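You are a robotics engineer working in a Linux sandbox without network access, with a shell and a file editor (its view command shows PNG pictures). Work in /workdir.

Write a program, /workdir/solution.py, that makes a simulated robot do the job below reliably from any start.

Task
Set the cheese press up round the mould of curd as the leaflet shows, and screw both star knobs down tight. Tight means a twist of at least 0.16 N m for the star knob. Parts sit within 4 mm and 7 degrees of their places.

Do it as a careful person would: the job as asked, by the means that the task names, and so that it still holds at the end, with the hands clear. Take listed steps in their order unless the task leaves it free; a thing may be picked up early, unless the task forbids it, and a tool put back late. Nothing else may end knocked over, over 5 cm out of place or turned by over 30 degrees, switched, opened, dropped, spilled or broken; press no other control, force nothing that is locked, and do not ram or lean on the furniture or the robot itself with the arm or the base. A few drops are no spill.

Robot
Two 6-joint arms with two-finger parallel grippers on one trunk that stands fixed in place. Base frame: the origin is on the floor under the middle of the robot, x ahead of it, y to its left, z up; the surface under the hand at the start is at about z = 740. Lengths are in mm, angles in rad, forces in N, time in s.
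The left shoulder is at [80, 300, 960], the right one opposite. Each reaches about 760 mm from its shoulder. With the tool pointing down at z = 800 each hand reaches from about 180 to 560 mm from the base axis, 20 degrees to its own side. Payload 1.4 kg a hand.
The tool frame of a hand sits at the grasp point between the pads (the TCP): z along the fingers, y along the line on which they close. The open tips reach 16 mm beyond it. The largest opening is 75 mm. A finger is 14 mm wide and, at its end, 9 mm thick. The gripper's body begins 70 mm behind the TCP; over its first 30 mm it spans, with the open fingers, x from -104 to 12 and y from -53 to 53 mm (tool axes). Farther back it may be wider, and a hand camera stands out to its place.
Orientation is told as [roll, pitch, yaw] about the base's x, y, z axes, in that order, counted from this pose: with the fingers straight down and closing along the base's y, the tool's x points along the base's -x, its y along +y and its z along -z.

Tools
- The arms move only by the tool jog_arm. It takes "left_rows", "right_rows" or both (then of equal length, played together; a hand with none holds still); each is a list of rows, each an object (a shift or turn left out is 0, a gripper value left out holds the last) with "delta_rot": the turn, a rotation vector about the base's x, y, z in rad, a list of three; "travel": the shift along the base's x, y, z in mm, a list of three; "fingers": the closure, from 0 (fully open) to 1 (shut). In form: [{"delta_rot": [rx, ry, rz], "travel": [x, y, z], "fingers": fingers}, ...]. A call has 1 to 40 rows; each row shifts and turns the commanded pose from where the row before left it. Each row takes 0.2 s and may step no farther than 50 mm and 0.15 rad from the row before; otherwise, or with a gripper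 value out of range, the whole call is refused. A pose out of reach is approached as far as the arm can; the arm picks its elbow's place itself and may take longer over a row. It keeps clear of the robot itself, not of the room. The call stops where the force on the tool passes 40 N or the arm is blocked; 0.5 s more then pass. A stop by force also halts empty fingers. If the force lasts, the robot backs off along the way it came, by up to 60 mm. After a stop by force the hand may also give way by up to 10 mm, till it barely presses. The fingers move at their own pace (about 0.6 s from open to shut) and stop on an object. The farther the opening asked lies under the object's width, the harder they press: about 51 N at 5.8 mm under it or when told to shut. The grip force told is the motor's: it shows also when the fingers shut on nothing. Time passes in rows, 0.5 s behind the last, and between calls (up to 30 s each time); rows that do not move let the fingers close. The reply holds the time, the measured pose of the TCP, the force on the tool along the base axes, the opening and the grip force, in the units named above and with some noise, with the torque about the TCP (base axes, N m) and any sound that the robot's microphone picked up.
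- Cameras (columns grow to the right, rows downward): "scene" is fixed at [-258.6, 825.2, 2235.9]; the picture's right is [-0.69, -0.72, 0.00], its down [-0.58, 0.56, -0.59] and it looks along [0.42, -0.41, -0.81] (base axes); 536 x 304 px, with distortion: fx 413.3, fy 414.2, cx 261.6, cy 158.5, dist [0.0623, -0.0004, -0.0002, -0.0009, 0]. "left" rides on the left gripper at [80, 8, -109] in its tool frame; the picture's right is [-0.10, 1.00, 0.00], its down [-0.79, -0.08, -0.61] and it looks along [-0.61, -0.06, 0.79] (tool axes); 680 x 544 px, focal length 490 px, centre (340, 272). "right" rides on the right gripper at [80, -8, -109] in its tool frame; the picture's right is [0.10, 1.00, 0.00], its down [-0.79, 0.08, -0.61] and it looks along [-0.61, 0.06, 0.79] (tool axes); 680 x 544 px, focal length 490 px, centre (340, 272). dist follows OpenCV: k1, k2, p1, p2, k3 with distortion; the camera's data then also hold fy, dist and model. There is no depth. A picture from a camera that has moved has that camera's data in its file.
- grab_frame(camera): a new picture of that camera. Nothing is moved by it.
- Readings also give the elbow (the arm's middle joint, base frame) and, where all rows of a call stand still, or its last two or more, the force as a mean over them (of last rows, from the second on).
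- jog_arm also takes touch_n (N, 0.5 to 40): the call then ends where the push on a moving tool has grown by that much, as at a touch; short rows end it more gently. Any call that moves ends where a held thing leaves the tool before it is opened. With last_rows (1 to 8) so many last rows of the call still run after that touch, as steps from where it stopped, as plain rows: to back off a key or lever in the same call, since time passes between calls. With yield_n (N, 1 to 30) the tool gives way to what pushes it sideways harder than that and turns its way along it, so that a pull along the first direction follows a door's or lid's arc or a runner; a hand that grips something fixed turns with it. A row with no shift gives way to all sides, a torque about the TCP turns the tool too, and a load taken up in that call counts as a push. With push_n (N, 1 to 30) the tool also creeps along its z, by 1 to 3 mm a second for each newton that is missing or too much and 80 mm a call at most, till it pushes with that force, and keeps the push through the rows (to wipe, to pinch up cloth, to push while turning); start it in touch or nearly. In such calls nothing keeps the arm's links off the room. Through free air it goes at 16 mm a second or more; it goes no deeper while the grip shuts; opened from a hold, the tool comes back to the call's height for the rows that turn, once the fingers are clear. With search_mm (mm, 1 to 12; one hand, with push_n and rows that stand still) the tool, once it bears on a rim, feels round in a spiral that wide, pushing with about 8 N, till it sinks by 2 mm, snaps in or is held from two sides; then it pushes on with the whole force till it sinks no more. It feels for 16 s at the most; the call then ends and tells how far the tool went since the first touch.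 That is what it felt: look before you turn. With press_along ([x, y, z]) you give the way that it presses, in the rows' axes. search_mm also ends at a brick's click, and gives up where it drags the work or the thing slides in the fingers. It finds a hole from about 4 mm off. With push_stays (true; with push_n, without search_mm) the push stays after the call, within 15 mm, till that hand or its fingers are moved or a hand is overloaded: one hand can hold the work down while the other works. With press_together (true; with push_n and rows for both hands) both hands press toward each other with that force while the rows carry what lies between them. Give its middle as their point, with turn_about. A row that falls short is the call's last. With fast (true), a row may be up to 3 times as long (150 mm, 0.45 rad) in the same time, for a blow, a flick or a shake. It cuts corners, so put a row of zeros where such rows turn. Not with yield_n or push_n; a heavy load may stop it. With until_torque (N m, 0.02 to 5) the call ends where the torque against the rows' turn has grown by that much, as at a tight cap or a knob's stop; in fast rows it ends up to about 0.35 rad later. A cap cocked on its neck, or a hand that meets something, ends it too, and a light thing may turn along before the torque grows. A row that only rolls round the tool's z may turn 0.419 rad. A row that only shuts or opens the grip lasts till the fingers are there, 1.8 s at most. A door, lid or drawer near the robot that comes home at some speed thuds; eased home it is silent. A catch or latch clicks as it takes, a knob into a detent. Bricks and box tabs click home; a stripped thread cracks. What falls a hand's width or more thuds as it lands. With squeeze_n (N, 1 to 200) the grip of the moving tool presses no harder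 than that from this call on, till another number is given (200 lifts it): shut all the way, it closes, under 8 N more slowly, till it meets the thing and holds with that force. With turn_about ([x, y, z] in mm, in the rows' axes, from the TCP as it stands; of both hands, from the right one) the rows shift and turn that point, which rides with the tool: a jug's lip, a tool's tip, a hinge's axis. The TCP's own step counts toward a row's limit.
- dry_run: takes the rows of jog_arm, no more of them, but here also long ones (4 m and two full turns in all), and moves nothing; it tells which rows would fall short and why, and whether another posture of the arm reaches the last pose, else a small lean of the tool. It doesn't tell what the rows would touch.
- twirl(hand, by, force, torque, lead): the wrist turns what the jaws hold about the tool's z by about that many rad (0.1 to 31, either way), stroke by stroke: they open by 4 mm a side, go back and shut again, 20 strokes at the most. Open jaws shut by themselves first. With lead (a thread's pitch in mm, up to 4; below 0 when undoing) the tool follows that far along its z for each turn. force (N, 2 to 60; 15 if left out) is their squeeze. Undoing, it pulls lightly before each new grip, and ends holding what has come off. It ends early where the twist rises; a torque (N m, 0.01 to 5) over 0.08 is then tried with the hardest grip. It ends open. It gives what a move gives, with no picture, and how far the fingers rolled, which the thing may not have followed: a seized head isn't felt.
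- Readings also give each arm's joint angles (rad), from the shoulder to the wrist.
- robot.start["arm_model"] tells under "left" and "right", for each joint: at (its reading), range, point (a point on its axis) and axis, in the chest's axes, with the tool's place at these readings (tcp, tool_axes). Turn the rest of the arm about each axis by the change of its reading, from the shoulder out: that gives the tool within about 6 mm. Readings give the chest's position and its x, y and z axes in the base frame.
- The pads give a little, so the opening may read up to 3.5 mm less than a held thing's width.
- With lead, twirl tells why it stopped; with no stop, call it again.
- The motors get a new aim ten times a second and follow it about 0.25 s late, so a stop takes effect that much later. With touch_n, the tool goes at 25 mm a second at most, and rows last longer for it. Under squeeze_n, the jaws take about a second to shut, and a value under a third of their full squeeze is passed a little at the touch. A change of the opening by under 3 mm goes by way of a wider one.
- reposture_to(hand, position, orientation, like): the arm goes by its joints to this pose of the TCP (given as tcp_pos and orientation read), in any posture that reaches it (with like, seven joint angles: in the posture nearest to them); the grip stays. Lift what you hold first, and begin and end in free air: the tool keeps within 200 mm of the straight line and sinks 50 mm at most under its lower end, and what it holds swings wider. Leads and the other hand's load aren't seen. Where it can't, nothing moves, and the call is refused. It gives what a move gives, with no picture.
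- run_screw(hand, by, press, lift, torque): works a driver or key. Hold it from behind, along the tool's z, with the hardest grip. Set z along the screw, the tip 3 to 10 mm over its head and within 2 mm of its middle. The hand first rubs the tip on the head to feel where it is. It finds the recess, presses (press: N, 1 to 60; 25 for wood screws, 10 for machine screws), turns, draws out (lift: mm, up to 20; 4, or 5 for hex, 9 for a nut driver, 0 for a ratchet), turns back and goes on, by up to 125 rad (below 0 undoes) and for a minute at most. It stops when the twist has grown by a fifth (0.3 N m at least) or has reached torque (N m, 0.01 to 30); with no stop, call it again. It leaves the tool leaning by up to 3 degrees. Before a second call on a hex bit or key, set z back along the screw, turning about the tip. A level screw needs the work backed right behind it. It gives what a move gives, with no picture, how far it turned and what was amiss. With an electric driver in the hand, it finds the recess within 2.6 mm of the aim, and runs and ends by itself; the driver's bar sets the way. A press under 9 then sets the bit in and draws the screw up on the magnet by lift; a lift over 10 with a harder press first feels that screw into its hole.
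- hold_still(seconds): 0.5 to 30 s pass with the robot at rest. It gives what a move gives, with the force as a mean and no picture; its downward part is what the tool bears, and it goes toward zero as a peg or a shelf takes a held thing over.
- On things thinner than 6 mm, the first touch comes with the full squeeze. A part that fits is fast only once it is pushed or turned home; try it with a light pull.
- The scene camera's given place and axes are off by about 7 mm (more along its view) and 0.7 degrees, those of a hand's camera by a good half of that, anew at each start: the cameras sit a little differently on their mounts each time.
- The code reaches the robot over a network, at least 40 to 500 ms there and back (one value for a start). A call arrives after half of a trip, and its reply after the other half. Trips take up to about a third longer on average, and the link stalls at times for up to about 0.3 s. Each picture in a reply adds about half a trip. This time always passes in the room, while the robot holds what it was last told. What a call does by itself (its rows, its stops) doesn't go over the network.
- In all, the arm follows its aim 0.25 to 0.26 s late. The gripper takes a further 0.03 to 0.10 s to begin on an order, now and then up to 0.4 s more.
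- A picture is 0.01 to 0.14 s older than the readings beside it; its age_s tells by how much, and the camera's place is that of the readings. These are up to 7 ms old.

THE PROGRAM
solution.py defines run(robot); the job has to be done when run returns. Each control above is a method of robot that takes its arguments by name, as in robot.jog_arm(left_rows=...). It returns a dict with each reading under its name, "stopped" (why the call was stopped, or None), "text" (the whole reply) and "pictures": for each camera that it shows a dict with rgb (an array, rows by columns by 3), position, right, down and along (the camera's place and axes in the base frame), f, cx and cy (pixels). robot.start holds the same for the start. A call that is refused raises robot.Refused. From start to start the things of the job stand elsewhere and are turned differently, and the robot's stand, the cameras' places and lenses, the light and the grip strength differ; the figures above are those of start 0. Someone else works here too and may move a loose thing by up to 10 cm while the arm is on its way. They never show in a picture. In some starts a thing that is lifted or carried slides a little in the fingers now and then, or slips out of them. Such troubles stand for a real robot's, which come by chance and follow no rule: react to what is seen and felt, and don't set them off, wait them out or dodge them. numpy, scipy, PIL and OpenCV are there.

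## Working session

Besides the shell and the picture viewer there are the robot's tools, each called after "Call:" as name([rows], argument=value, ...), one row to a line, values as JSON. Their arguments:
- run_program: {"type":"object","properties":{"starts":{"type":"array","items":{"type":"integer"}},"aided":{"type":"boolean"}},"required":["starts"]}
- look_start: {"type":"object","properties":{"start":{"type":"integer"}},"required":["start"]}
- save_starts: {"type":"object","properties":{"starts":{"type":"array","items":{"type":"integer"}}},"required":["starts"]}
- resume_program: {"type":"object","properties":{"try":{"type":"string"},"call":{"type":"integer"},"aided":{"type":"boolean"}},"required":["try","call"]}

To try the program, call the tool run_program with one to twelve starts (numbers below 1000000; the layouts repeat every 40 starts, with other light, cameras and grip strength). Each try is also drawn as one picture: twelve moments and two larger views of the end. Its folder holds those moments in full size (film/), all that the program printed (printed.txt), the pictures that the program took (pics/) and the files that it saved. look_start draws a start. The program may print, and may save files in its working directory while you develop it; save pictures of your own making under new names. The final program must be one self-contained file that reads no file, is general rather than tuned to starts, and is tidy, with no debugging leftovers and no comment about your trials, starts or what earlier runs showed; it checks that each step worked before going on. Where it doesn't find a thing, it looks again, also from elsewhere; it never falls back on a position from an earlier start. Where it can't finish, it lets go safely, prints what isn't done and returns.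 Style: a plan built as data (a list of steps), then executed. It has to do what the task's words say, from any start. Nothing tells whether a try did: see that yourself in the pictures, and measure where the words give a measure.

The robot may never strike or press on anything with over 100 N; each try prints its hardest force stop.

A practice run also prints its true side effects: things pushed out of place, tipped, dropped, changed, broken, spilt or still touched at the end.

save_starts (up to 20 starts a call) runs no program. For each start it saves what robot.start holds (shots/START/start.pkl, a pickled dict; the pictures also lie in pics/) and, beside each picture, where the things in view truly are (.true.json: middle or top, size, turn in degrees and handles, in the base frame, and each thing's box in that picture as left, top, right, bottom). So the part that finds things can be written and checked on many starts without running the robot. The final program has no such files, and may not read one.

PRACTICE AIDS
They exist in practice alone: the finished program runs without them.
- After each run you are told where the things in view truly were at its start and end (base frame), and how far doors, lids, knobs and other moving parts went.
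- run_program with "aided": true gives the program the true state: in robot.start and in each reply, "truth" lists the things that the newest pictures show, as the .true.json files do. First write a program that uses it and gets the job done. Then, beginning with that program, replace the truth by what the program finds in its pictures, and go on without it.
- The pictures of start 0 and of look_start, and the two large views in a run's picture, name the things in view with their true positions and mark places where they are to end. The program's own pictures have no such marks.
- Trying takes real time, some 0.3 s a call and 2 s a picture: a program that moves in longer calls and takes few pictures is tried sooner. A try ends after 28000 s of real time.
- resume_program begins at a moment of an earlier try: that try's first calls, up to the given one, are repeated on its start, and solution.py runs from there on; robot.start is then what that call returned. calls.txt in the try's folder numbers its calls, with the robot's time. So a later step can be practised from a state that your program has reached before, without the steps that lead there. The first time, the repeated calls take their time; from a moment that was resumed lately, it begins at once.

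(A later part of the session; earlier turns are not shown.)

View /workdir/dev/m1.png

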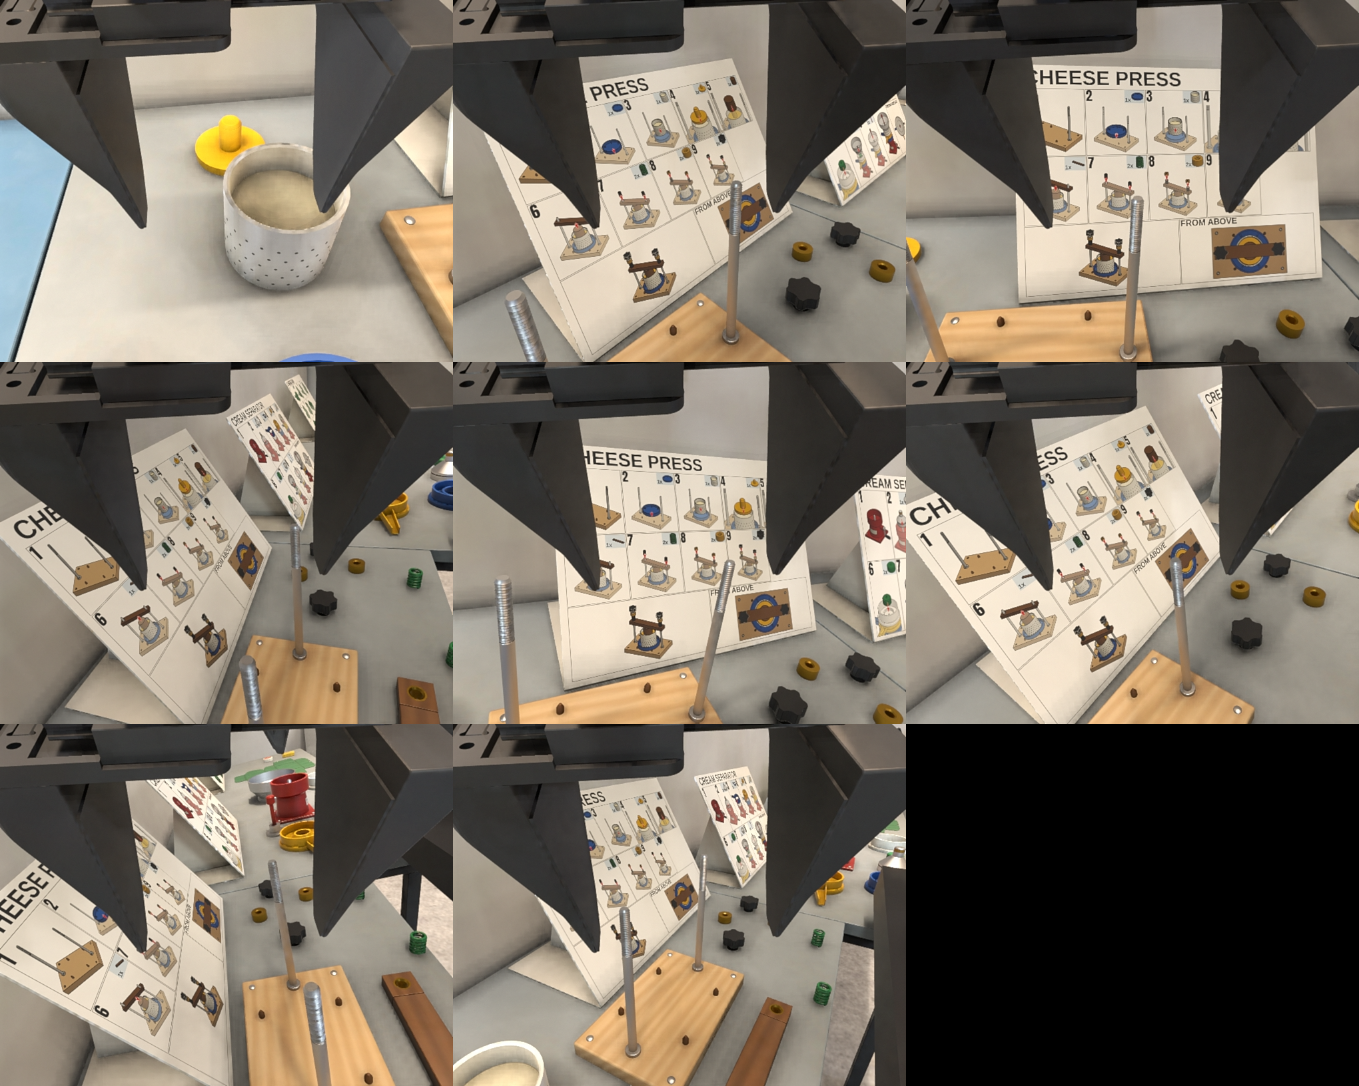

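```bash
cd /workdir; wc -l src/*.py; cat src/j_job.py
```

```text
  200 src/a_kin.py
  176 src/b_shapes.py
  116 src/c_parts.py
  181 src/d_vision.py
  116 src/e_calib.py
   73 src/f_find.py
  149 src/g_room.py
  253 src/h_plan.py
  129 src/i_hand.py
  433 src/j_job.py
 1826 total


# ---------------------------------------------------------------- the job

def rod_name(at):
    return {0: "", 1: " on the left rod", -1: " on the right rod"}[np.sign(at[1])]


@dataclass
class Fit:
    """A step that brings one part to its place, given in the press's frame."""
    part: Part
    seat: float  # the height of its underside when it is home
    entry: float  # the height from which on it is guided
    at: tuple = (0, 0)
    yaw: float = 0.0
    play: tuple = (3.2, 5.5, 3.5 * DEG)  # how far it may be off sideways and in height, and lean

    @property
    def rise(self):
        return self.entry - self.seat

    def __str__(self):
        return f"fit the {self.part.name}{rod_name(self.at)}"

    def attempt(self, job):
        return job.bring(self)


@dataclass
class Tighten:
    """A step that screws one knob down."""
    at: tuple
    seat: float = 199.5
    pitch: float = 2.1
    torque: float = 0.3

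    def __str__(self):
        return f"tighten the knob{rod_name(self.at)}"

    def attempt(self, job):
        return job.screw_down(self)


# Until the knobs hold it, the bar can rock on the block, and with it all that is on the rods.
ROCKING = (6, 13, 12 * DEG)
PLAN = [
    Fit(TRAY, seat=22, entry=36),
    Fit(MOULD, seat=27, entry=45),
    Fit(FOLLOWER, seat=80, entry=105),
    Fit(BLOCK, seat=91, entry=126),
    Fit(BAR, seat=BLOCK_TOP, entry=ROD_TOP, yaw=90 * DEG, play=ROCKING),
    *[Fit(SPRING, seat=151, entry=ROD_TOP, at=at, play=ROCKING) for at in RODS],
    *[Fit(COLLAR, seat=183, entry=ROD_TOP, at=at, play=ROCKING) for at in RODS],
    *[Fit(KNOB, seat=209, entry=ROD_TOP + 1, at=at, play=(6, 6, 6 * DEG)) for at in RODS],
    *[Tighten(at) for at in RODS],
]
PARTS = (MOULD, TRAY, BAR, FOLLOWER, BLOCK, KNOB, COLLAR, SPRING)
# Heading toward the robot's middle, tilt and roll (all in degrees), and distance
PRESS_VIEWS = [(35, 20, 0, 420), (0, 20, 0, 380), (65, 10, 0, 360), (35, 35, 20, 350), (20, 5, -25, 350),
               (70, 30, -15, 400), (50, 25, 10, 470)]
# Points of the table in the press's frame, y toward the hand's own side
SURVEY = [(-60, 200), (110, 230), (110, 360), (-70, 360), (-150, 40)]
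# Where the tries at fitting a part are aimed: along and across the tool's heading
AIMS = [(0, 0), (-2.5, 0), (3, 0), (0, 3), (0, -3)]
RELEASE = 2.0  # parts are let go this far above their seats, as a hand that bears down pushes them off centre


def tool_for(hand, near, goal):
    """The tool pose, turned about like near, that holds the load upright at goal."""
    axes = near.R @ hand.held.R
    yaw = heading(turn(np.cross(axes[:, 2], UP)) @ axes[:, 0])
    if hand.load.part is BAR:
        yaw += wrap(heading(goal.R[:, 0]) - yaw, np.pi)
    return Pose(goal.p, yawed(yaw)) @ hand.held.inverse()


class Job:
    def __init__(self, robot):
        self.robot, self.room = robot, Room()
        self.hands = {side: Hand(robot, side, self.room) for side in SIDES}
        self.models = {side: hand.model for side, hand in self.hands.items()}
        self.tried = []  # the manners in which the part of the present step was carried

    def use(self, side):
        """The hand of one side, with the other one out of its way."""
        for hand in self.hands.values():
            if hand.side != side:
                hand.park()
        return self.hands[side]

    # ---- finding things

    def get_bearings(self):
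        """Finds the press and the leaflet, and calibrates both arms on the press."""
        room, models, sightings = self.room, list(self.models.values()), []
        first_views = {side: hand.view_of(self.robot.start["pictures"][side]) for side, hand in self.hands.items()}
        for hand in self.hands.values():
            hand.move(Pose(hand.pose.p + UP * 115, tool_axes(heading(-hand.pose.R[:, 0]), 18 * DEG)))
        for side in SIDES:
            hand, count = self.use(side), 0
            fingers = [sight_fingers(first_views[side])]
            for yaw, tilt, roll, distance in PRESS_VIEWS:
                middle = room.press.p if room.press else np.array([480, 0, TABLE])
                view = count < 5 and hand.look_at(middle + UP * 22, -SIDES[side] * yaw * DEG, tilt * DEG, distance,
                                                  SIDES[side] * roll * DEG)
                if view:
                    fingers += [sight_fingers(view)] if sum(map(bool, fingers)) < 2 else []
                    view.place()
                    rough = find_board(view) or room.press
                    seen = rough and sight_press(view, rough)
                    if seen:
                        sightings, count = sightings + [seen] + [found for found in fingers if found
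                                                                 and found not in sightings], count + 1
                        room.press, misses = calibrate(models, sightings, room.press or rough)
            if count < 3 or not any(fingers):
                raise Trouble(f"the {side} camera did not find the press and its own fingers")
        room.press = calibrate(models, [seen for seen, miss in zip(sightings, misses) if miss < 3.5], room.press)[0]
        views = [seen.view for seen in sightings if seen.of_press]
        for view in views:
            view.place()
        frontal = sorted(views, key=lambda view: -view.camera.R[0, 2])[:3]
        room.fixtures = [STAND, Body(PRESS, room.press), Body(NEIGHBOURS, room.press),
                         Body(LEAFLET, find_leaflet(frontal, room.press))]
        for view in views[::2]:
            self.scan(view)

    def scan(self, view):
        for part in PARTS:
            self.room.update(view, part)

    def survey(self, done=lambda: False, swing=0.0):
        """Looks over the table on both sides of the press, from above all that may stand there."""
        for side in sorted(SIDES, key=lambda side: -self.hands[side].off(self.hands[side].rest)):
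            for x, y in SURVEY:
                if not done():
                    point = self.room.press.world([x, y * SIDES[side], 20])
                    self.room.fixtures.append(UNSEEN_PARTS)
                    try:
                        view = self.use(side).look_at(point, heading(point - arm_base(side)) + swing, 5 * DEG, 330)
                    finally:
                        self.room.fixtures.pop()
                    if view:
                        self.scan(view)

    def look_closely(self, point, distance, without=None):
        side = "left" if point[1] + 0.3 * self.room.press.p[1] > 0 else "right"
        view = self.use(side).look_at(point, heading(point - arm_base(side)), 5 * DEG, distance, without=without)
        if view:
            self.scan(view)

    def find(self, step):
        """The loose thing for a step, freshly measured from close by."""
        part, room = step.part, self.room
        if part in room.lost:
            self.look_closely(room.lost.pop(part), 320)
        for swing in (0, 40, -40, 0):
            if not room.loose(part):
                self.survey(lambda: room.loose(part), swing * DEG)
            if room.loose(part):
                thing = min(room.loose(part), key=lambda thing: thing.doubt * 20 - np.sign(step.at[1]) * thing.pose.p[1])
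                if thing.pose.p[2] < TABLE + 10:
                    self.look_closely(thing.pose.p + UP * part.height / 2, 220 + part.radius, thing)
                if thing in room.things:
                    return thing
        raise Trouble(f"no {part.name} was found")

    # ---- measuring at close range

    def sight_load(self, hand, view):
        """Measures how the load sits in the fingers, where it may have slid or swung; tells whether it was seen."""
        part, others = hand.load.part, self.room.in_sight(hand.load)
        pose, frame = view.tool @ hand.held, Pose(view.tool.world(PAD), view.tool.R)
        match = match_part(view, part, [pose], [3, 0.8, 3, 0.02, 0.05, 0.02], others, frame)
        if not match or match.score < 0.65:
            guesses = all_ways_round(part, pose.shifted(-UP * 5))
            slid = match_part(view, part, guesses, [8, 1, 8, 0.03, 0.2, 0.03], others, frame)
            match = slid if slid and (not match or slid.score > match.score + 0.06) else match
        if match:
            hand.held = view.tool.inverse() @ match.pose
        return bool(match)

    def sight_assembly(self, view, before=()):
        """How the press appears to be moved in a view, which is how far the arm's model is off there."""
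        matches = fit_widely(view, Group(self.room.assembly()), [ORIGIN], [2.5] * 3 + [0.005] * 3, before, view.camera)
        best = max(matches, key=lambda match: match.merit)
        return best.pose if best.score > 0.35 else ORIGIN

    def sight_placed(self, view, thing, guess):
        """Where a thing near a guessed pose on the press is, in the room and as the view has it; None if unseen."""
        part = thing.part
        shift = self.sight_assembly(view, [Body(part.shape, guess)])
        others = [Body(body.shape, shift @ body.pose) for body in self.room.in_sight(thing)]
        spread = [2.5, 2.5, 3, 0.03, 0.03, resting_spread(part, 2.5)[5]]
        match = match_part(view, part, all_ways_round(part, shift @ guess), spread, others)
        return match and (shift.inverse() @ match.pose, match.pose)

    # ---- handling things

    def take(self, hand, thing, option, lift):
        """Grips a thing and lifts it; tells whether it sits well in the fingers."""
        part, planned, tool = thing.part, thing.pose, option.tool
        hand.travel(tool.shifted(option.way_out), wide_open(part))
        for reach in (7, 2.5):
            match = match_part(hand.look().between_fingers(), part, all_ways_round(part, thing.pose),
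                               resting_spread(part, reach), self.room.in_sight(thing))
            if match and np.linalg.norm(match.pose.p - thing.pose.p) < 2.3 * reach:
                thing.pose, tool = match.pose, option.tool.shifted(match.pose.p - planned.p)
                if 0 < part.period <= np.pi:
                    tool = tool.swung(wrap(rotvec(match.pose.R @ planned.R.T)[2], part.period), match.pose.p)
            elif hand.off(tool) > 20:
                thing.doubt += 4
                raise Trouble(f"the {part.name} is not where it was")
            if hand.off(tool) > 20:
                hand.move(tool.shifted(0.7 * option.way_out), tool, step=10)
            else:
                hand.settle(tool, 1.6)
        hand.open_to(0, squeeze_n=200)
        if not 0.4 * part.width < hand.opening < part.width + 6:
            hand.open_to(wide_open(part))
            hand.move(option.tool.shifted(option.way_out))
            raise Trouble(f"the fingers missed the {part.name}")
        hand.load, hand.held, hand.grip = thing, hand.pose.inverse() @ thing.pose, planned.inverse() @ option.tool
        hand.held.p[1] = tool.local(thing.pose.p)[1]
        gripped = hand.held.local(PAD)
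        hand.push(hand.pose.shifted(UP * lift), step=10)
        return self.sight_load(hand, hand.look().between_fingers()) and hand.held.local(PAD)[2] - gripped[2] < 7

    def let_go(self, hand, way_out, height):
        thing, hand.load = hand.load, None
        pose = hand.pose @ hand.held
        thing.pose = upright(*pose.p[:2], height, heading(pose.R[:, 0]))
        hand.open_to(KNOB_OPEN if thing.part is KNOB else just_open(thing.part))
        hand.move(hand.pose.shifted(way_out), step=12)

    def option_for(self, hand, goal, rise):
        """The best way to leave the load at goal: as it now sits in the fingers, or else as it was to be gripped."""
        options = (best_option(hand.model, self.room, hand.load, goal, grip, rise + HOVER, False)
                   for grip in (hand.held.inverse(), hand.grip))
        return next(filter(None, options), None)

    def set_down(self, hand, spot, option):
        """Leaves the load at a spot where it stands freely."""
        hand.travel(tool_for(hand, option.tool, spot).shifted(UP * 16))
        self.sight_load(hand, hand.look().between_fingers())
        hand.creep(tool_for(hand, option.tool, spot), step=7, patience=26)
        self.let_go(hand, option.way_out, spot.p[2])

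    def line_up(self, hand, near, goal, rise, aim):
        """Brings the load by sight down to just over its way in; returns the tool's pose for the load at goal."""
        across = unit(near.R[:, 1] * LEVEL)
        goal = goal.shifted(aim[0] * np.cross(across, UP) + aim[1] * across)
        hand.travel(tool_for(hand, near, goal).shifted(UP * (rise + HOVER)))
        for look in range(4):
            view = hand.look().between_fingers()
            self.sight_load(hand, view)
            load = Body(hand.load.part.shape, view.tool @ hand.held)
            tool = tool_for(hand, near, self.sight_assembly(view, [load]) @ goal)
            entry = tool.shifted(UP * rise)
            off = hand.pose.p - entry.p
            if look and np.hypot(*off[:2]) < min(0.8 + off[2] / 4, 2.5) and lean(load.pose.R) < 1.5 * DEG:
                break
            if off[2] < 5 or np.hypot(*off[:2]) > 6:
                hand.move(hand.pose.shifted(UP * max(HOVER - off[2], 0)), entry.shifted(UP * HOVER))
            hand.creep(entry.shifted(UP * min(hand.pose.p[2] - entry.p[2] - 2, 6)), patience=30)
        return tool

    def lower(self, hand, tool, step):
        """Lowers a load that is lined up, a long way in two stages; tells whether it goes in."""
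        if step.rise > 20:
            miss = hand.creep(tool.shifted(UP * (step.rise - 14)))
            self.sight_load(hand, hand.look().between_fingers())
            if miss[2] > 6 or np.hypot(*miss[:2]) > 6 or lean((hand.pose @ hand.held).R) > 8 * DEG:
                return False
        home = tool.shifted(UP * RELEASE)
        miss = hand.creep(home) if step.entry < ROD_TOP else hand.creep(hand.at_height(home.p[2]), step=70)
        return RELEASE + miss[2] < step.play[1]

    def insert(self, hand, step, goal, option):
        """Lowers the load into its place and lets go of it."""
        for aim in AIMS:
            tool = self.line_up(hand, option.tool, goal, step.rise, aim)
            if self.lower(hand, tool, step):
                return self.let_go(hand, option.way_out, goal.p[2])
            hand.move(hand.at_height(tool.p[2] + step.rise + HOVER), step=10)
        raise Trouble(f"the {step.part.name} does not go in")

    def start_thread(self, hand, step, goal, option):
        """Sets a knob on its rod, gives it a first turn and lets go once a light pull shows that it has caught."""
        near = tool_for(hand, option.tool, goal)
        grip = upright(*goal.p, heading(near.R[:, 1]) - np.pi / 2).inverse() @ near
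        yaws = turning_room(hand.model, self.room.obstacles(hand.load), goal.p, grip)
        if len(yaws) < 5:
            raise Trouble(f"the {hand.side} hand has no room to turn the knob")
        yaws = yaws[max(len(yaws) // 2 - 5, 0):][:11]
        for aim in AIMS:
            tool = self.line_up(hand, upright(*goal.p, yaws[0]) @ grip, goal, step.rise, aim)
            if np.hypot(*hand.creep(tool.shifted(-UP * 7), patience=9)[:2]) < 5:
                start, axis = hand.pose, (hand.pose @ hand.held).p
                hand.sweep([start] + [start.swung(yaw - yaws[0], axis).shifted(-UP * 4) for yaw in yaws], 0)
                if hand.creep(hand.pose.shifted(UP * 20), step=20, patience=12)[2] < -15:
                    return self.let_go(hand, -hand.pose.R[:, 2] * 40, goal.p[2])
            hand.move(hand.at_height(tool.p[2] + step.rise + HOVER), step=10)
        raise Trouble("the knob does not catch the thread")

    def confirm(self, hand, thing, step, goal):
        """Looks whether a thing that was let go sits at goal, from other sides too if it does not seem to."""
        part, seen = thing.part, None
        guess = upright(*(goal.p + thing.pose.p) / 2, heading(thing.pose.R[:, 0]))
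        facing = heading(goal.p - arm_base(hand.side))
        for swing, tilt in ((0, None), (0, 25), (30, 45), (-30, 10)):
            view = (hand.look_at(goal.p + UP * part.height, facing + swing * DEG, tilt * DEG, 230, without=thing)
                    if tilt else hand.look().between_fingers())
            seen = (view and self.sight_placed(view, thing, guess)) or seen
            if seen:
                thing.pose, thing.doubt, off = seen[0], 1, seen[0].p - goal.p
                thing.fitted = all(np.less([np.hypot(*off[:2]), abs(off[2]), lean(thing.pose.R)], step.play))
                if thing.fitted:
                    return
        if seen:
            raise Trouble(f"the {part.name} does not sit right")
        self.room.things.remove(thing)
        self.room.lost[part] = goal.p * LEVEL + UP * TABLE
        raise Trouble(f"the {part.name} is not seen in its place")

    def bring(self, step):
        """Carries a part one stage on its way; tells whether it is in its place now."""
        goal, thing = self.room.press @ upright(*step.at, step.seat, step.yaw), self.find(step)
        in_press, rise = np.linalg.norm((thing.pose.p - goal.p)[:2]) < 20, step.rise + HOVER
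        lift = max(goal.p[2] + rise - thing.pose.p[2], 10) if in_press else 27
        carry, end = plan_carry(self.models, self.room, thing, goal, lift, rise, self.tried)
        if not carry:
            thing.doubt += 3
            raise Trouble(f"no hand can bring the {step.part.name} to its place")
        hand = self.use(carry.side)
        if not self.take(hand, thing, carry.take, lift):
            raise Trouble(f"the {step.part.name} has slid in the fingers")
        self.tried.append(carry.manner)
        if end is not goal:
            self.set_down(hand, end, self.option_for(hand, end, 8) or carry.leave)
            return False
        option = self.option_for(hand, goal, step.rise) or carry.leave
        (self.start_thread if step.part is KNOB else self.insert)(hand, step, goal, option)
        self.confirm(hand, thing, step, goal)
        return True

    # ---- screwing

    def sight_knob(self, hand, knob):
        """Measures a knob's height on its rod; returns its place as this hand sees it, or None."""
        knob.fitted = False
        seen = self.sight_placed(hand.look().between_fingers(), knob, knob.pose)
        knob.fitted = True
        if seen:
            knob.pose = upright(*seen[0].p, heading(seen[0].R[:, 0]))
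        return seen and seen[1].p

    def screw_down(self, step):
        """Turns a knob stroke by stroke till it is down on its collar and twice withstands the full torque."""
        seat = self.room.press.world([*step.at, step.seat])
        knob = min((thing for thing in self.room.things if thing.part is KNOB and thing.fitted),
                   key=lambda thing: np.linalg.norm(thing.pose.p - seat))
        side, grip, yaws = plan_strokes(self.models, self.room, knob)
        if not yaws:
            raise Trouble("no hand has room to turn the knob")
        hand, stalls, advance = self.use(side), 0, step.pitch * (yaws[0] - yaws[-1]) / (2 * np.pi)
        hand.travel(upright(*knob.pose.p + UP * 20, yaws[0]) @ grip, KNOB_OPEN)
        place, stopped = knob.pose.p, None
        for stroke in range(int(24 / advance)):
            if stroke % 3 == 0 or stopped:
                seen = self.sight_knob(hand, knob)
                place = place if seen is None else seen
            left = knob.pose.p[2] - seat[2]
            if stalls >= 2 and left < 5:
                hand.move(hand.pose.shifted(UP * 22))
                return True
            arc = [upright(*place, yaw) @ grip for yaw in yaws]
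            hand.settle(arc[0], 2.2)
            stopped = hand.sweep(arc, 0, 0.07 if left < 4.5 else 0.14, until_torque=step.torque, squeeze_n=30)
            if stopped:
                turned_to = np.argmin([np.linalg.norm(pose.R - hand.pose.R) for pose in arc])
                arc = [*arc[:max(turned_to, 1)], hand.pose]
            else:
                place, knob.pose = place - UP * advance, knob.pose.shifted(-UP * min(advance, max(left, 0)))
            stalls = stalls + 1 if stopped and "torque" in stopped and len(arc) < 5 else 0
            hand.sweep(arc[::-1], KNOB_OPEN)
        raise Trouble("the knob does not come tight")

    # ---- the steps

    def put_back(self):
        """Sets whatever a hand still holds down where it lay, or on a free spot; tells whether both are empty."""
        for hand in self.hands.values():
            if hand.load:
                home = upright(*hand.load.pose.p[:2], yaw=heading(hand.load.pose.R[:, 0]))
                for spot in [home] * int(hand.load.pose.p[2] < TABLE + 10) + free_spots(self.room, hand.load):
                    option = hand.load and self.option_for(hand, spot, 4)
                    if option:
                        with suppress(Trouble):
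                            self.set_down(hand, spot, option)
        return not any(hand.load for hand in self.hands.values())

    def do(self, step):
        self.tried = []
        for _ in range(8):
            try:
                if self.put_back() and step.attempt(self):
                    return
            except Trouble as trouble:
                print(f"While trying to {step}: {trouble}.")
        raise Trouble(f"it was not possible to {step}")

    def stand_back(self):
        self.put_back()
        for hand in self.hands.values():
            with suppress(Trouble):
                if hand.load:
                    hand.creep(hand.at_height(TABLE), step=20, patience=26)
                    self.let_go(hand, UP * BACK_OFF, (hand.pose @ hand.held).p[2])
                hand.park()


def run(robot):
    job, done = Job(robot), 0
    try:
        job.get_bearings()
        job.survey()
        for step in PLAN:
            job.do(step)
            done += 1
    except Trouble as trouble:
        print(f"Giving up: {trouble}. Not done: {'; '.join(map(str, PLAN[done:]))}.")
    job.stand_back()
```

```bash
cd /workdir; cat src/e_calib.py
```

```text
# ---------------------------------------------------------------- calibration on the press

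@dataclass(eq=False)
class Sighting:
    """Pixels at which a view shows known points of the press, or of the fingers."""
    view: View
    points: np.ndarray
    pixels: np.ndarray
    of_press: bool


def sighting(view, body, frame, of_press):
    points, pixels = view.outline(body)[:2]
    some = np.linspace(0, len(points) - 1, 24).astype(int)
    return Sighting(view, frame.local(points[some]), pixels[some], of_press)


def sight_fingers(view):
    """Finds the open fingers in a picture; None if they are not plain to see."""
    view.free[:] = 1
    fingers = finger_shape(view.opening)
    best = max(fit_widely(view, fingers, [view.tool], [6] * 3 + [0.004] * 3, count=12), key=lambda match: match.score)
    return sighting(view, Body(fingers, best.pose), best.pose, False) if best.score > 0.7 else None


def find_board(view):
    """The rough pose of the press, from the patch of pale wood that is most like its board."""
    wood = cv2.morphologyEx(in_colour(view.hsv, PALE_WOOD), cv2.MORPH_OPEN, np.ones((5, 5)))
    grid = np.stack(np.meshgrid(np.arange(150, 850, 4.0), np.arange(-500, 500, 4.0), TABLE + BOARD[2]), -1)[:, :, 0]
    votes = sample((2 * wood.astype(np.float32) - 1) * view.free, view.project(grid))
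    around = np.stack(np.meshgrid(*[np.arange(-136, 137, 4.0)] * 2, 0.0), -1)[:, :, 0]
    best, pose = 700, None
    for yaw in np.arange(-30, 31, 2) * DEG:
        board = (np.abs(around @ yawed(yaw)) < BOARD + 2).all(-1).astype(np.float32)
        total = cv2.filter2D(votes, -1, board, borderType=cv2.BORDER_CONSTANT)
        if total.max() > best:
            best, pose = total.max(), upright(*grid.reshape(-1, 3)[total.argmax(), :2], yaw=yaw)
    return pose


def snap_to_studs(view, pose):
    """Corrects a rough pose of the press by the pegs and screws that dot its board."""
    wood = cv2.morphologyEx(in_colour(view.hsv, PALE_WOOD), cv2.MORPH_OPEN, np.ones((2, 2)))
    count, labels, stats, centres = cv2.connectedComponentsWithStats(1 - wood, connectivity=4)
    dots = {True: [], False: []}
    for k in np.flatnonzero((stats[:, 4] > 15) & (stats[:, 4] < 900)):
        scale = view.focal / np.linalg.norm(view.on_level(centres[k], TABLE + BOARD[2]) - view.camera.p)
        if 12 < stats[k, 4] / scale ** 2 < 170 and stats[k, 2:4].max() < 20 * scale:
            saturation, value = np.median(view.hsv[labels == k], axis=0)[1:]
            dots[bool(value < 0.65 and saturation > 0.3)].append(centres[k])
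    studs = [((*at, BOARD[2] + 5), True) for at in PEGS] + [((*at, BOARD[2]), False) for at in SCREWS]
    spread, x = np.array([15, 15, 12, 0.07, 0.07, 0.07]), np.zeros(6)

    def moved(x):
        return Pose(pose.p + x[:3], turn(x[3:]) @ pose.R)

    for gate in (24, 14, 6):
        pairs = []
        for stud, dark in studs:
            place = moved(x).world(stud)
            gaps = [np.linalg.norm(view.on_level(dot, place[2]) - place) for dot in dots[dark]]
            if min(gaps, default=gate) < gate:
                pairs.append((stud, dots[dark][np.argmin(gaps)]))
        if len(pairs) < 3:
            break
        points, pixels = map(np.array, zip(*pairs))
        x = least_squares(lambda x: np.r_[(view.project(moved(x).world(points)) - pixels).ravel(), x / spread],
                          x, loss="soft_l1", x_scale=spread).x
    return moved(x)


def sight_press(view, rough):
    """Finds the press in a picture, near a rough pose; None if it is not plain to see."""
    best = max((fit(view, Body(PRESS, pose), [10, 10, 10, 0.07, 0.07, 0.07])
                for pose in (snap_to_studs(view, rough), rough)), key=lambda match: match.score)
    return sighting(view, Body(PRESS, best.pose), best.pose, True) if best.score > 0.74 and best.samples > 110 else None


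def calibrate(models, sightings, press):
    """Sets the arms' errors so that all sightings agree; returns the press's pose and each sighting's miss."""
    size = len(ArmModel.SPREAD)

    def misses(x):
        for k, model in enumerate(models):
            model.set_errors(x[3 + k * size:3 + (k + 1) * size].copy())
        result = []
        for seen in sightings:
            tool = seen.view.model.true_tool(seen.view.joints)
            frame = upright(x[0], x[1], yaw=x[2]) if seen.of_press else tool
            result.append(seen.view.project(frame.world(seen.points), tool @ seen.view.model.mount) - seen.pixels)
        return np.array(result)

    spread = np.concatenate([[200, 200, 0.5]] + [ArmModel.SPREAD] * len(models))
    start = np.concatenate([[*press.p[:2], heading(press.R[:, 0])]] + [model.errors for model in models])
    expected = np.concatenate([start[:3]] + [ArmModel.USUAL] * len(models))
    noise = np.array([4.0 if seen.of_press else 1.0 for seen in sightings])[:, None, None]
    x = least_squares(lambda x: np.r_[(misses(x) / noise).ravel(), (x - expected) / spread], start,
                      x_scale=spread, loss="soft_l1", f_scale=1.5, ftol=1e-4).x
    return upright(x[0], x[1], yaw=x[2]), np.sqrt((misses(x) ** 2).sum(2).mean(1))


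def find_leaflet(views, press):
    """The pose of the leaflet that stands behind the press."""
    shifts = np.array(list(product(np.arange(60, 150, 2.5), np.arange(-280, 281, 2.5), [0]))) @ press.R.T
    tries = []
    for yaw in np.arange(-6, 7, 1.5) * DEG:
        sheet, total = press @ upright(0, 0, 0, yaw) @ LEAFLET_LEAN, 0
        points, along = sheet.world(LEAFLET.marks[::2, :3]), LEAFLET.marks[::2, 3:6] @ sheet.R.T
        for view in views:
            middle = points + shifts.mean(0)
            normals = unit((view.project(middle + along) - view.project(middle))[:, ::-1] * [-1, 1] + 1e-9)
            total = total + view.on_edges(view.project(points[:, None] + shifts), normals, np.ones(len(points)))
        tries.append((total.max(), sheet.shifted(shifts[total.argmax()])))
    return max(tries, key=lambda entry: entry[0])[1]
```

```bash
cd /workdir; cat src/g_room.py src/h_plan.py
```

```text
# ---------------------------------------------------------------- keeping clear of things

def finger_balls():
    """Balls (centre and radius) that fill a finger; y counts from its pad."""
    balls = [(x, y, 16, 0) for x in (-7, 7) for y in (0, 9)] + [(x, y, -56, 6) for x in (2, -95) for y in (8, 21)]
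    for z, front, thick in ((11.5, -9, 9), (4, -17, 9), (-4, -24, 9), (-13, -32, 10), (-22, -41, 14), (-32, -54, 17),
                            (-43, -73, 20), (-58, -95, 24)):
        r = thick / 2
        balls += [(x, r, z, r) for x in np.linspace(7 - r, front + r, int((7 - front) / thick + 0.9))]
    return np.array(balls, float)


FINGER_BALLS = finger_balls()
PALM_BALLS = np.array([(x, y, -78, 16) for x in (-4, -25, -46, -67, -88) for y in (-37, -13, 13, 37)]
                      + [(-44, 0, z, 36) for z in (-115, -155)] + [(-75, y, -102, 19) for y in (-18, 0, 18)]
                      + [(x, 0, -120, 14) for x in (5, 28, 52)], float)
# The wrist's motors: outward, across and down from the knuckle
WRIST_BALLS = np.array([(0, 0, 0, 40), (0, 0, -WRIST, 42), (56, 0, 0, 35)]
                       + [(80, 24 * np.cos(a), 24 * np.sin(a), 12) for a in np.arange(8) * np.pi / 4])


def hand_balls(side, opening):
    fingers = [np.c_[points, FINGER_BALLS[:, 3]] for points in both_fingers(FINGER_BALLS[:, :3], opening)]
    camera = [(85, 8 * SIDES[side] + y, -116, 20) for y in (-8, 8)]
    return np.vstack([*fingers, PALM_BALLS, camera])


def part_balls(part):
    """Balls that fill a part roughly."""
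    if part is BAR:
        return np.array([(x, y, 9, 9) for x in np.linspace(-97, 97, 14) for y in (-9, 9)])
    r = min(part.height / 2, 11)
    rim = ring(part.radius - r, 0)[::3, :2] if part.radius > 16 else ring(part.radius - r + 0.1, 0)[::2, :2]
    levels = [r] if part is FOLLOWER else np.linspace(r, part.height - r, int(part.height / 20 + 1))
    return np.array([(*at, z, r) for at in rim for z in levels])


TABLE_TOP = Body(Shape([Box((170, -2000, -40), (2000, 2000, 0))], []), upright(0, 0))
STAND = Body(Shape([Box((-300, -425, 790), (165, 425, 865)), Box((-300, -380, 790), (125, 380, 1500))], []), ORIGIN)
UNSEEN = Body(Shape([Box((180, -900, 0), (900, 900, 215))], []), upright(0, 0))
UNSEEN_PARTS = Body(Shape([Box((180, -900, 0), (900, 900, 80))], []), upright(0, 0))
# In the press's frame: the wall behind it, and what belongs to the neighbouring jobs on either side.
NEIGHBOURS = Shape([Box((280, -2000, 0), (400, 2000, 900)), Box((-400, 450, 0), (300, 900, 50)),
                    Box((-400, -900, 0), (300, -450, 50)), Box((-300, -900, 0), (300, -720, 200)),
                    Box((0, -900, 0), (200, -450, 300), Pose(np.array([40.0, 0, 0]), turn([0, 27 * DEG, 0])))], [])


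@dataclass(eq=False)
class Thing:
    """One of the loose parts, and where it was last seen."""
    part: Part
    pose: Pose
    doubt: float = 1.0
    fitted: bool = False

    @property
    def body(self):
        return Body(self.part.shape, self.pose)

    @property
    def bulk(self):
        return Body(self.part.bulk, self.pose)


class Room:
    def __init__(self):
        self.press, self.fixtures, self.things = None, [STAND, UNSEEN], []
        self.lost = {}  # for each kind of part that was dropped, the spot on the table under which that happened

    def obstacles(self, without=None):
        return self.fixtures + [thing.bulk for thing in self.things if thing is not without]

    def in_sight(self, without=None):
        fixtures = [body for body in self.fixtures if body.shape is PRESS or body.shape is LEAFLET]
        return fixtures + [thing.body for thing in self.things if thing is not without]

    def loose(self, part):
        return [thing for thing in self.things if thing.part is part and not thing.fitted]

    def lacks(self, part):
        return sum(thing.part is part for thing in self.things) < part.count

    def assembly(self):
        return [Body(PRESS, self.press)] + [thing.body for thing in self.things if thing.fitted]

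    def is_free(self, part, pose):
        """Whether a part could lie there without being inside something larger."""
        larger = [thing for thing in self.things if thing.part.radius >= part.radius]
        gap = gaps(self.fixtures + [thing.bulk for thing in larger], pose.p[None, None] + UP * 3, np.zeros(1))[0]
        return gap > 5 and all(np.linalg.norm(thing.pose.p - pose.p) > 1.5 * part.patch[1] for thing in larger)

    def update(self, view, part):
        """Brings the loose things of one kind up to date with a picture."""
        def doubt_at(pose, others):
            share = share_in_sight(view, Body(part.shape, pose), others)
            distance = np.linalg.norm(pose.p - view.camera.p)
            return distance / 120 / share ** 2 if share > 0.45 and distance < 560 else np.inf

        def thing_near(rough, reach, doubt, others):
            match = match_part(view, part, all_ways_round(part, rough), resting_spread(part, reach), others)
            return match and Thing(part, match.pose, doubt * max(0.7 / match.score, 1) ** 3)

        for thing in self.loose(part):
            others = self.in_sight(thing)
            doubt = doubt_at(thing.pose, others)
            if doubt < max(thing.doubt, 4):
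                seen = thing_near(thing.pose, min(3 + thing.doubt / 2, 7), doubt, others)
                if seen and (seen.doubt < 1.3 * thing.doubt or np.linalg.norm(seen.pose.p - thing.pose.p) > 2 * doubt):
                    thing.pose, thing.doubt = seen.pose, seen.doubt
                elif not seen and doubt < 4:
                    self.things.remove(thing)
        found = [thing for thing in self.loose(part) if thing.doubt > 6]
        self.things = [thing for thing in self.things if thing not in found]
        for spot in colour_spots(view, part, self.in_sight()) if self.lacks(part) else []:
            doubt = doubt_at(spot, self.in_sight()) if self.is_free(part, spot) else np.inf
            found.append(doubt < np.inf and thing_near(spot, 7, doubt, self.in_sight()))
        for thing in sorted(filter(None, found), key=lambda thing: thing.doubt):
            if self.lacks(part) and self.is_free(part, thing.pose):
                self.things.append(thing)


def gaps(bodies, centres, radii):
    """For each set of balls, the least gap to the bodies, up to 30."""
    least, radii = np.full(centres.shape[:2], 30.0), np.broadcast_to(radii, centres.shape[:2])
    squares = dot(centres, centres)[..., 0]
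    for body in bodies:
        near = squares - 2 * centres @ body.pose.p + body.pose.p @ body.pose.p < (body.shape.reach + 30 + radii) ** 2
        if near.any():
            least[near] = np.minimum(least[near], body.distance(centres[near]) - radii[near])
    return least.min(1)


def slack(model, poses):
    """For each tool pose, how far the joints stay from their ends; negative where it is out of reach."""
    q = model.joints(stacked(poses))
    return np.c_[q - JOINT_LOW, JOINT_HIGH - q, q[:, 2] + model.errors[2] - ELBOW_ZERO - 0.2].min(1)


def clearance(model, poses, balls, bodies):
    """For each tool pose, the gap that the arm and the balls riding on the tool leave to the bodies."""
    tools = stacked(poses)
    elbow, wrist, knuckle = model.base.world(forward(model.side, model.true_joints(tools))[1])
    down, across = (knuckle - wrist) / WRIST, unit((knuckle - arm_base(model.side))[:, [1, 0, 2]] * [-1, 1, 0])
    centres = np.hstack([tools.p[:, None] + balls[:, :3] @ tools.R.transpose(0, 2, 1),
                         knuckle[:, None] + WRIST_BALLS[:, :3] @ np.stack([np.cross(down, across), across, down], 1),
                         (0.3 * elbow + 0.7 * wrist)[:, None]])
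    return gaps(bodies, centres, np.r_[balls[:, 3], WRIST_BALLS[:, 3], 40])


# ---------------------------------------------------------------- choosing grips and ways

PAD = np.array([-1.0, 0.0, 7.0])  # the middle of the pads' ends, in the tool's frame
TILTS = np.array([-30, -15, 0, 15, 25, 35, 42, 47, 53, 60, 68, 76]) * DEG
BACK_OFF, HOVER = 50.0, 12.0
KNOB_OPEN, STROKE_GRIP = 56.0, (6, 0, 15)


def wide_open(part):
    return min(part.width + 24, 75)


def just_open(part):
    return part.width + 10


def grip_pose(spot, tilt):
    axes = tool_axes(0, tilt)
    return Pose(np.array(spot) - axes @ PAD, axes)


def spins(part, for_pick):
    """The turns of a part about its own axis that make no difference."""
    if part is BAR or (for_pick and part in (TRAY, KNOB)):
        leeway = (0,) if part is BAR else (-12, 0, 12)
        return [spin + by * DEG for spin in np.arange(0, 6.28, part.period) for by in leeway]
    return np.arange(0, 360, 10) * DEG


def ways_out(tool):
    """The moves that take open fingers off a part: back along them, slantwise, or straight up."""
    return [-tool.R[:, 2] * BACK_OFF, unit(UP - tool.R[:, 2]) * BACK_OFF, UP * BACK_OFF]


@dataclass
class Option:
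    """A pose at which a hand can take or leave a part."""
    cost: float
    tool: Pose
    way_out: np.ndarray


def with_load(balls, part, held):
    """The hand's balls and those of a part at its pose in the tool's frame."""
    load = part_balls(part)
    return np.vstack([balls, np.c_[held.world(load[:, :3]), load[:, 3]]])


def exit_gap(model, tool, balls, obstacles):
    """The gap on the best straight way from a pose into the open."""
    ways = [UP * 180] + [UP * 40 + 150 * way for way in (np.cross(UP, tool.R[:, 1]), -AHEAD)]
    ends = [tool.shifted(way) for way in ways]
    return max((clearance(model, tool.way_to(end, 16, 1), balls, obstacles).min()
                for end, ease in zip(ends, slack(model, ends)) if ease > 0), default=0)


def best_option(model, room, thing, resting, grip, rise, taking):
    """The cheapest way to have a part in this grip at a resting pose and rise above it; None if there is none."""
    part, obstacles, best = thing.part, room.obstacles(thing), None
    balls = hand_balls(model.side, wide_open(part) if taking else just_open(part))
    tools = [spun(resting, spin) @ grip for spin in spins(part, taking)]
    ease = np.minimum(slack(model, tools), slack(model, [tool.shifted(UP * rise) for tool in tools]))
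    q = model.joints(stacked(tools))
    strains = 6 * np.maximum(0.25 - ease, 0) + 0.5 * np.abs(q[:, 4] - np.pi / 2) + 0.1 * np.abs(q[:, 5])
    reached = [k for k in np.argsort(strains) if ease[k] > 0]
    for k, gap in zip(reached, reached and clearance(model, [tools[k] for k in reached], balls, obstacles)):
        tool, own = tools[k], [TABLE_TOP, Body(part.shape, resting if taking else tools[k] @ grip.inverse())]
        if gap < 3 or (best and best.cost <= strains[k] + 0.2 * max(14 - gap, 0)):
            continue
        gap = min(gap, *clearance(model, [tool.shifted(UP * rise * share) for share in (0.5, 1)], balls, obstacles))
        if gap > 3 and not taking:
            loaded = with_load(balls, part, grip.inverse())
            gap = min(gap, exit_gap(model, tool.shifted(UP * rise), loaded, obstacles))
        for rank, way in enumerate(ways_out(tool) if gap > 3 else []):
            poses = [tool.shifted(way * share) for share in (0, 0.33, 0.66, 1)]
            if slack(model, poses).min() > 0 and clearance(model, poses, balls, own).min() > 0.5:
                least = min(gap, clearance(model, poses[1:], balls, obstacles).min())
                cost = strains[k] + 0.2 * rank + 0.2 * max(14 - least, 0)
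                if least > 3 and (not best or cost < best.cost):
                    best = Option(cost, tool, way)
    return best


@dataclass
class Carry:
    """One hand takes a part in one grip and leaves it somewhere else."""
    cost: float
    manner: tuple  # the side, the spot that is gripped, and the tool's tilt
    take: Option
    leave: Option

    @property
    def side(self):
        return self.manner[0]


def options_at(models, room, thing, resting, rise):
    """A function that tells how a part can be taken or left at a resting pose in each manner."""
    @lru_cache(None)
    def option(side, spot, tilt, taking):
        grip = grip_pose(spot, tilt)
        if thing.part is KNOB and not taking and resting.p[2] > TABLE + BLOCK_TOP:
            if tilt < 40 * DEG or len(turning_room(models[side], room.obstacles(thing), resting.p, grip)) < 8:
                return None
        return best_option(models[side], room, thing, resting, grip, rise, taking)

    return option


def best_carry(part, source, goal, tried):
    """The cheapest carry between two places; what is like the manners already tried costs more."""
    def bother(manner):
        likeness = sum(a == b for other in tried for a, b in zip(manner, other))
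        return 0.6 * abs(manner[2] - 20 * DEG) + 0.4 * part.grips.index(manner[1]) + 0.4 * likeness

    best = None
    for manner in sorted(product(SIDES, part.grips, TILTS), key=bother):
        take = (not best or bother(manner) < best.cost) and source(*manner, True)
        leave = take and goal(*manner, False)
        if leave and (not best or bother(manner) + take.cost + leave.cost < best.cost):
            best = Carry(bother(manner) + take.cost + leave.cost, manner, take, leave)
    return best


def free_spots(room, thing):
    """Resting poses where a part can be set down between two grips, the handiest first."""
    if thing.part is BAR:
        return [room.press @ upright(0, 0, BLOCK_TOP, yaw) for yaw in np.arange(-45, 46, 15) * DEG]
    places = room.press.world(list(product(np.arange(-160, 121, 20), np.arange(-360, 361, 20), [0])))
    gap = gaps(room.obstacles(thing), places[:, None] + UP * 12, np.array([thing.part.radius + 25]))
    score = np.linalg.norm(places - (thing.pose.p + [400, 0, TABLE]) / 2, axis=1) - 5 * gap + np.where(gap < 0, np.inf, 0)
    spots = []
    while len(spots) < 10 and np.isfinite(score.min()):
        spots.append(upright(*places[score.argmin()]))
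        score[np.linalg.norm(places - spots[-1].p, axis=1) < 60] = np.inf
    return spots


def plan_carry(models, room, thing, goal, lift, rise, tried):
    """The next carry that brings a part toward its goal, and where it ends; both None if there is no way."""
    source, end = options_at(models, room, thing, thing.pose, lift), options_at(models, room, thing, goal, rise)
    direct = best_carry(thing.part, source, end, tried)
    cost, best = (direct.cost, (direct, goal)) if direct else (np.inf, (None, None))
    for spot in free_spots(room, thing):
        if cost < 4 + len(tried):
            break
        between = options_at(models, room, thing, spot, 20)
        first = best_carry(thing.part, source, between, tried)
        second = first and best_carry(thing.part, between, end, tried)
        if second and max(first.cost, second.cost) + 1.5 < cost:
            cost, best = max(first.cost, second.cost) + 1.5, (first, spot)
    return best


def turning_room(model, obstacles, place, grip):
    """The longest run of headings, clockwise, at which a hand can hold a knob at the top of its rod."""
    yaws = np.arange(120, -121, -7.5) * DEG
    tools = [upright(*place + UP * lift, yaw) @ grip for yaw in yaws for lift in (20, 0, -12)]
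    fits = (slack(model, tools) > 0.04) & (clearance(model, tools, hand_balls(model.side, KNOB_OPEN), obstacles) > 6)
    best, run = [], []
    for yaw, fit_here in zip(yaws, fits.reshape(-1, 3).all(1)):
        run = run + [yaw] if fit_here else []
        best = max(best, run, key=len)
    return best


def plan_strokes(models, room, knob):
    """The side, grip and headings for the longest strokes that turn a knob by a whole number of lobes."""
    obstacles, plans = room.obstacles(knob), []
    for side, tilt in product(SIDES, np.array([47, 53, 42, 60, 35, 68]) * DEG):
        grip = grip_pose(STROKE_GRIP, tilt)
        yaws = turning_room(models[side], obstacles, knob.pose.p, grip)
        count = max(count for count in (0, 9, 17) if count <= len(yaws))
        plans.append((count, side, grip, yaws[(len(yaws) - count) // 2:][:count]))
    return max(plans, key=lambda plan: plan[0])[1:]


def corners_round(model, end):
    """Poses above and behind one end of a way, turned as it is or facing away from the shoulder."""
    inward = unit((arm_base(model.side) - end.p) * LEVEL)
    backs = [0 * UP] + [way * far for way in (np.cross(UP, end.R[:, 1]), -AHEAD) for far in (75, 150)]
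    facing = wrap(heading(-inward) - heading(end.R[:, 1]) + np.pi / 2)
    places = [end.shifted(UP * up + back) for up in (0, 40, 110, 160, 190) for back in backs]
    return places[1:] + [place.swung(facing, place.p) for place in places]


def corners_between(start, goal, count):
    """Poses strewn round the way between two poses, leaning as these do."""
    chance, between = np.random.default_rng(count), start.way_to(goal, 10, 0.06)
    low, high = np.minimum(start.p, goal.p) - [220, 100, 0], np.maximum(start.p, goal.p) + [30, 100, 240]
    return [Pose(chance.uniform(low, high), yawed(chance.uniform(-0.8, 0.8)) @ between[k].R)
            for k in chance.integers(len(between), size=count)]


def shortest_way(nodes, passable):
    """The nodes on a short way from the first to the second; steps are only tested when a way needs them."""
    places, axes = np.array([node.p for node in nodes]), np.array([node.R.ravel() for node in nodes])
    angles = np.arccos(np.clip((axes @ axes.T - 1) / 2, -1, 1))
    length, passed = 25 + np.linalg.norm(places[:, None] - places, axis=2) + 80 * angles, set()
    for _ in range(600):
        total, before = dijkstra(length.T, indices=1, return_predecessors=True)
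        if not np.isfinite(total[0]):
            break
        way = [0]
        while way[-1] != 1:
            way.append(before[way[-1]])
        for a, b in zip(way, way[1:]):
            poses = [] if (a, b) in passed else nodes[a].way_to(nodes[b], 10, 0.06)
            if poses and not (passable(poses[len(poses) // 8::len(poses) // 4 + 1]).all() and passable(poses).all()):
                length[a, b] = length[b, a] = np.inf
                length[[a, b]] += 8
                break
            passed.add((a, b))
        else:
            return [nodes[k] for k in way[1:]]
    return None


def route(model, start, goal, balls, bodies):
    """Corners of a way between two tool poses that keeps the balls clear of the bodies; None if there is none."""
    end_gaps, margin = clearance(model, [start, goal], balls, bodies) - 1.5, 16
    least_slack = min(0, *slack(model, [start, goal])) - 0.02

    def passable(poses):
        from_ends = np.linalg.norm(stacked(poses).p[:, None] - [start.p, goal.p], axis=2)
        margins = np.minimum((end_gaps + 0.1 * from_ends).min(1), margin)
        return (slack(model, poses) > least_slack) & (clearance(model, poses, balls, bodies) > margins)

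    if passable(start.way_to(goal, 10, 0.06)).all():
        return [goal]
    for count, margin in ((60, 16), (400, 14), (200, 8)):
        corners = corners_round(model, start) + corners_round(model, goal) + corners_between(start, goal, count)
        way = shortest_way([start, goal, *compress(corners, passable(corners))], passable)
        if way:
            return way
    return None


def viewpoints(model, room, point, yaw, tilt, distance, roll, without):
    """Tool poses from which the hand's camera sees a point below the fingertips, the nearest to the wish first."""
    balls, found = hand_balls(model.side, 75), []
    gaze = np.array([-np.sin(0.37), 0, np.cos(0.37)])
    for swing, lean_by, farther in product(np.arange(-60, 61, 15), (-30, -20, -10, 0, 10, 20, 30), (0, 40, 90, 150)):
        axes = tool_axes(yaw + swing * DEG, tilt + lean_by * DEG, roll)
        tool = Pose(point - axes @ (gaze * (distance + farther) + model.mount.p), axes)
        found.append((abs(swing) + 1.5 * abs(lean_by) + 0.3 * farther, tool))
    for _, tool in sorted(found, key=lambda entry: entry[0]):
        eye = (tool @ model.mount).p
        if (slack(model, [tool])[0] > 0.08 and clearance(model, [tool], balls, room.obstacles() + [TABLE_TOP])[0] > 22
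                and not any(body.hides(eye, point[None])[0] for body in room.in_sight(without))):
            yield tool
```

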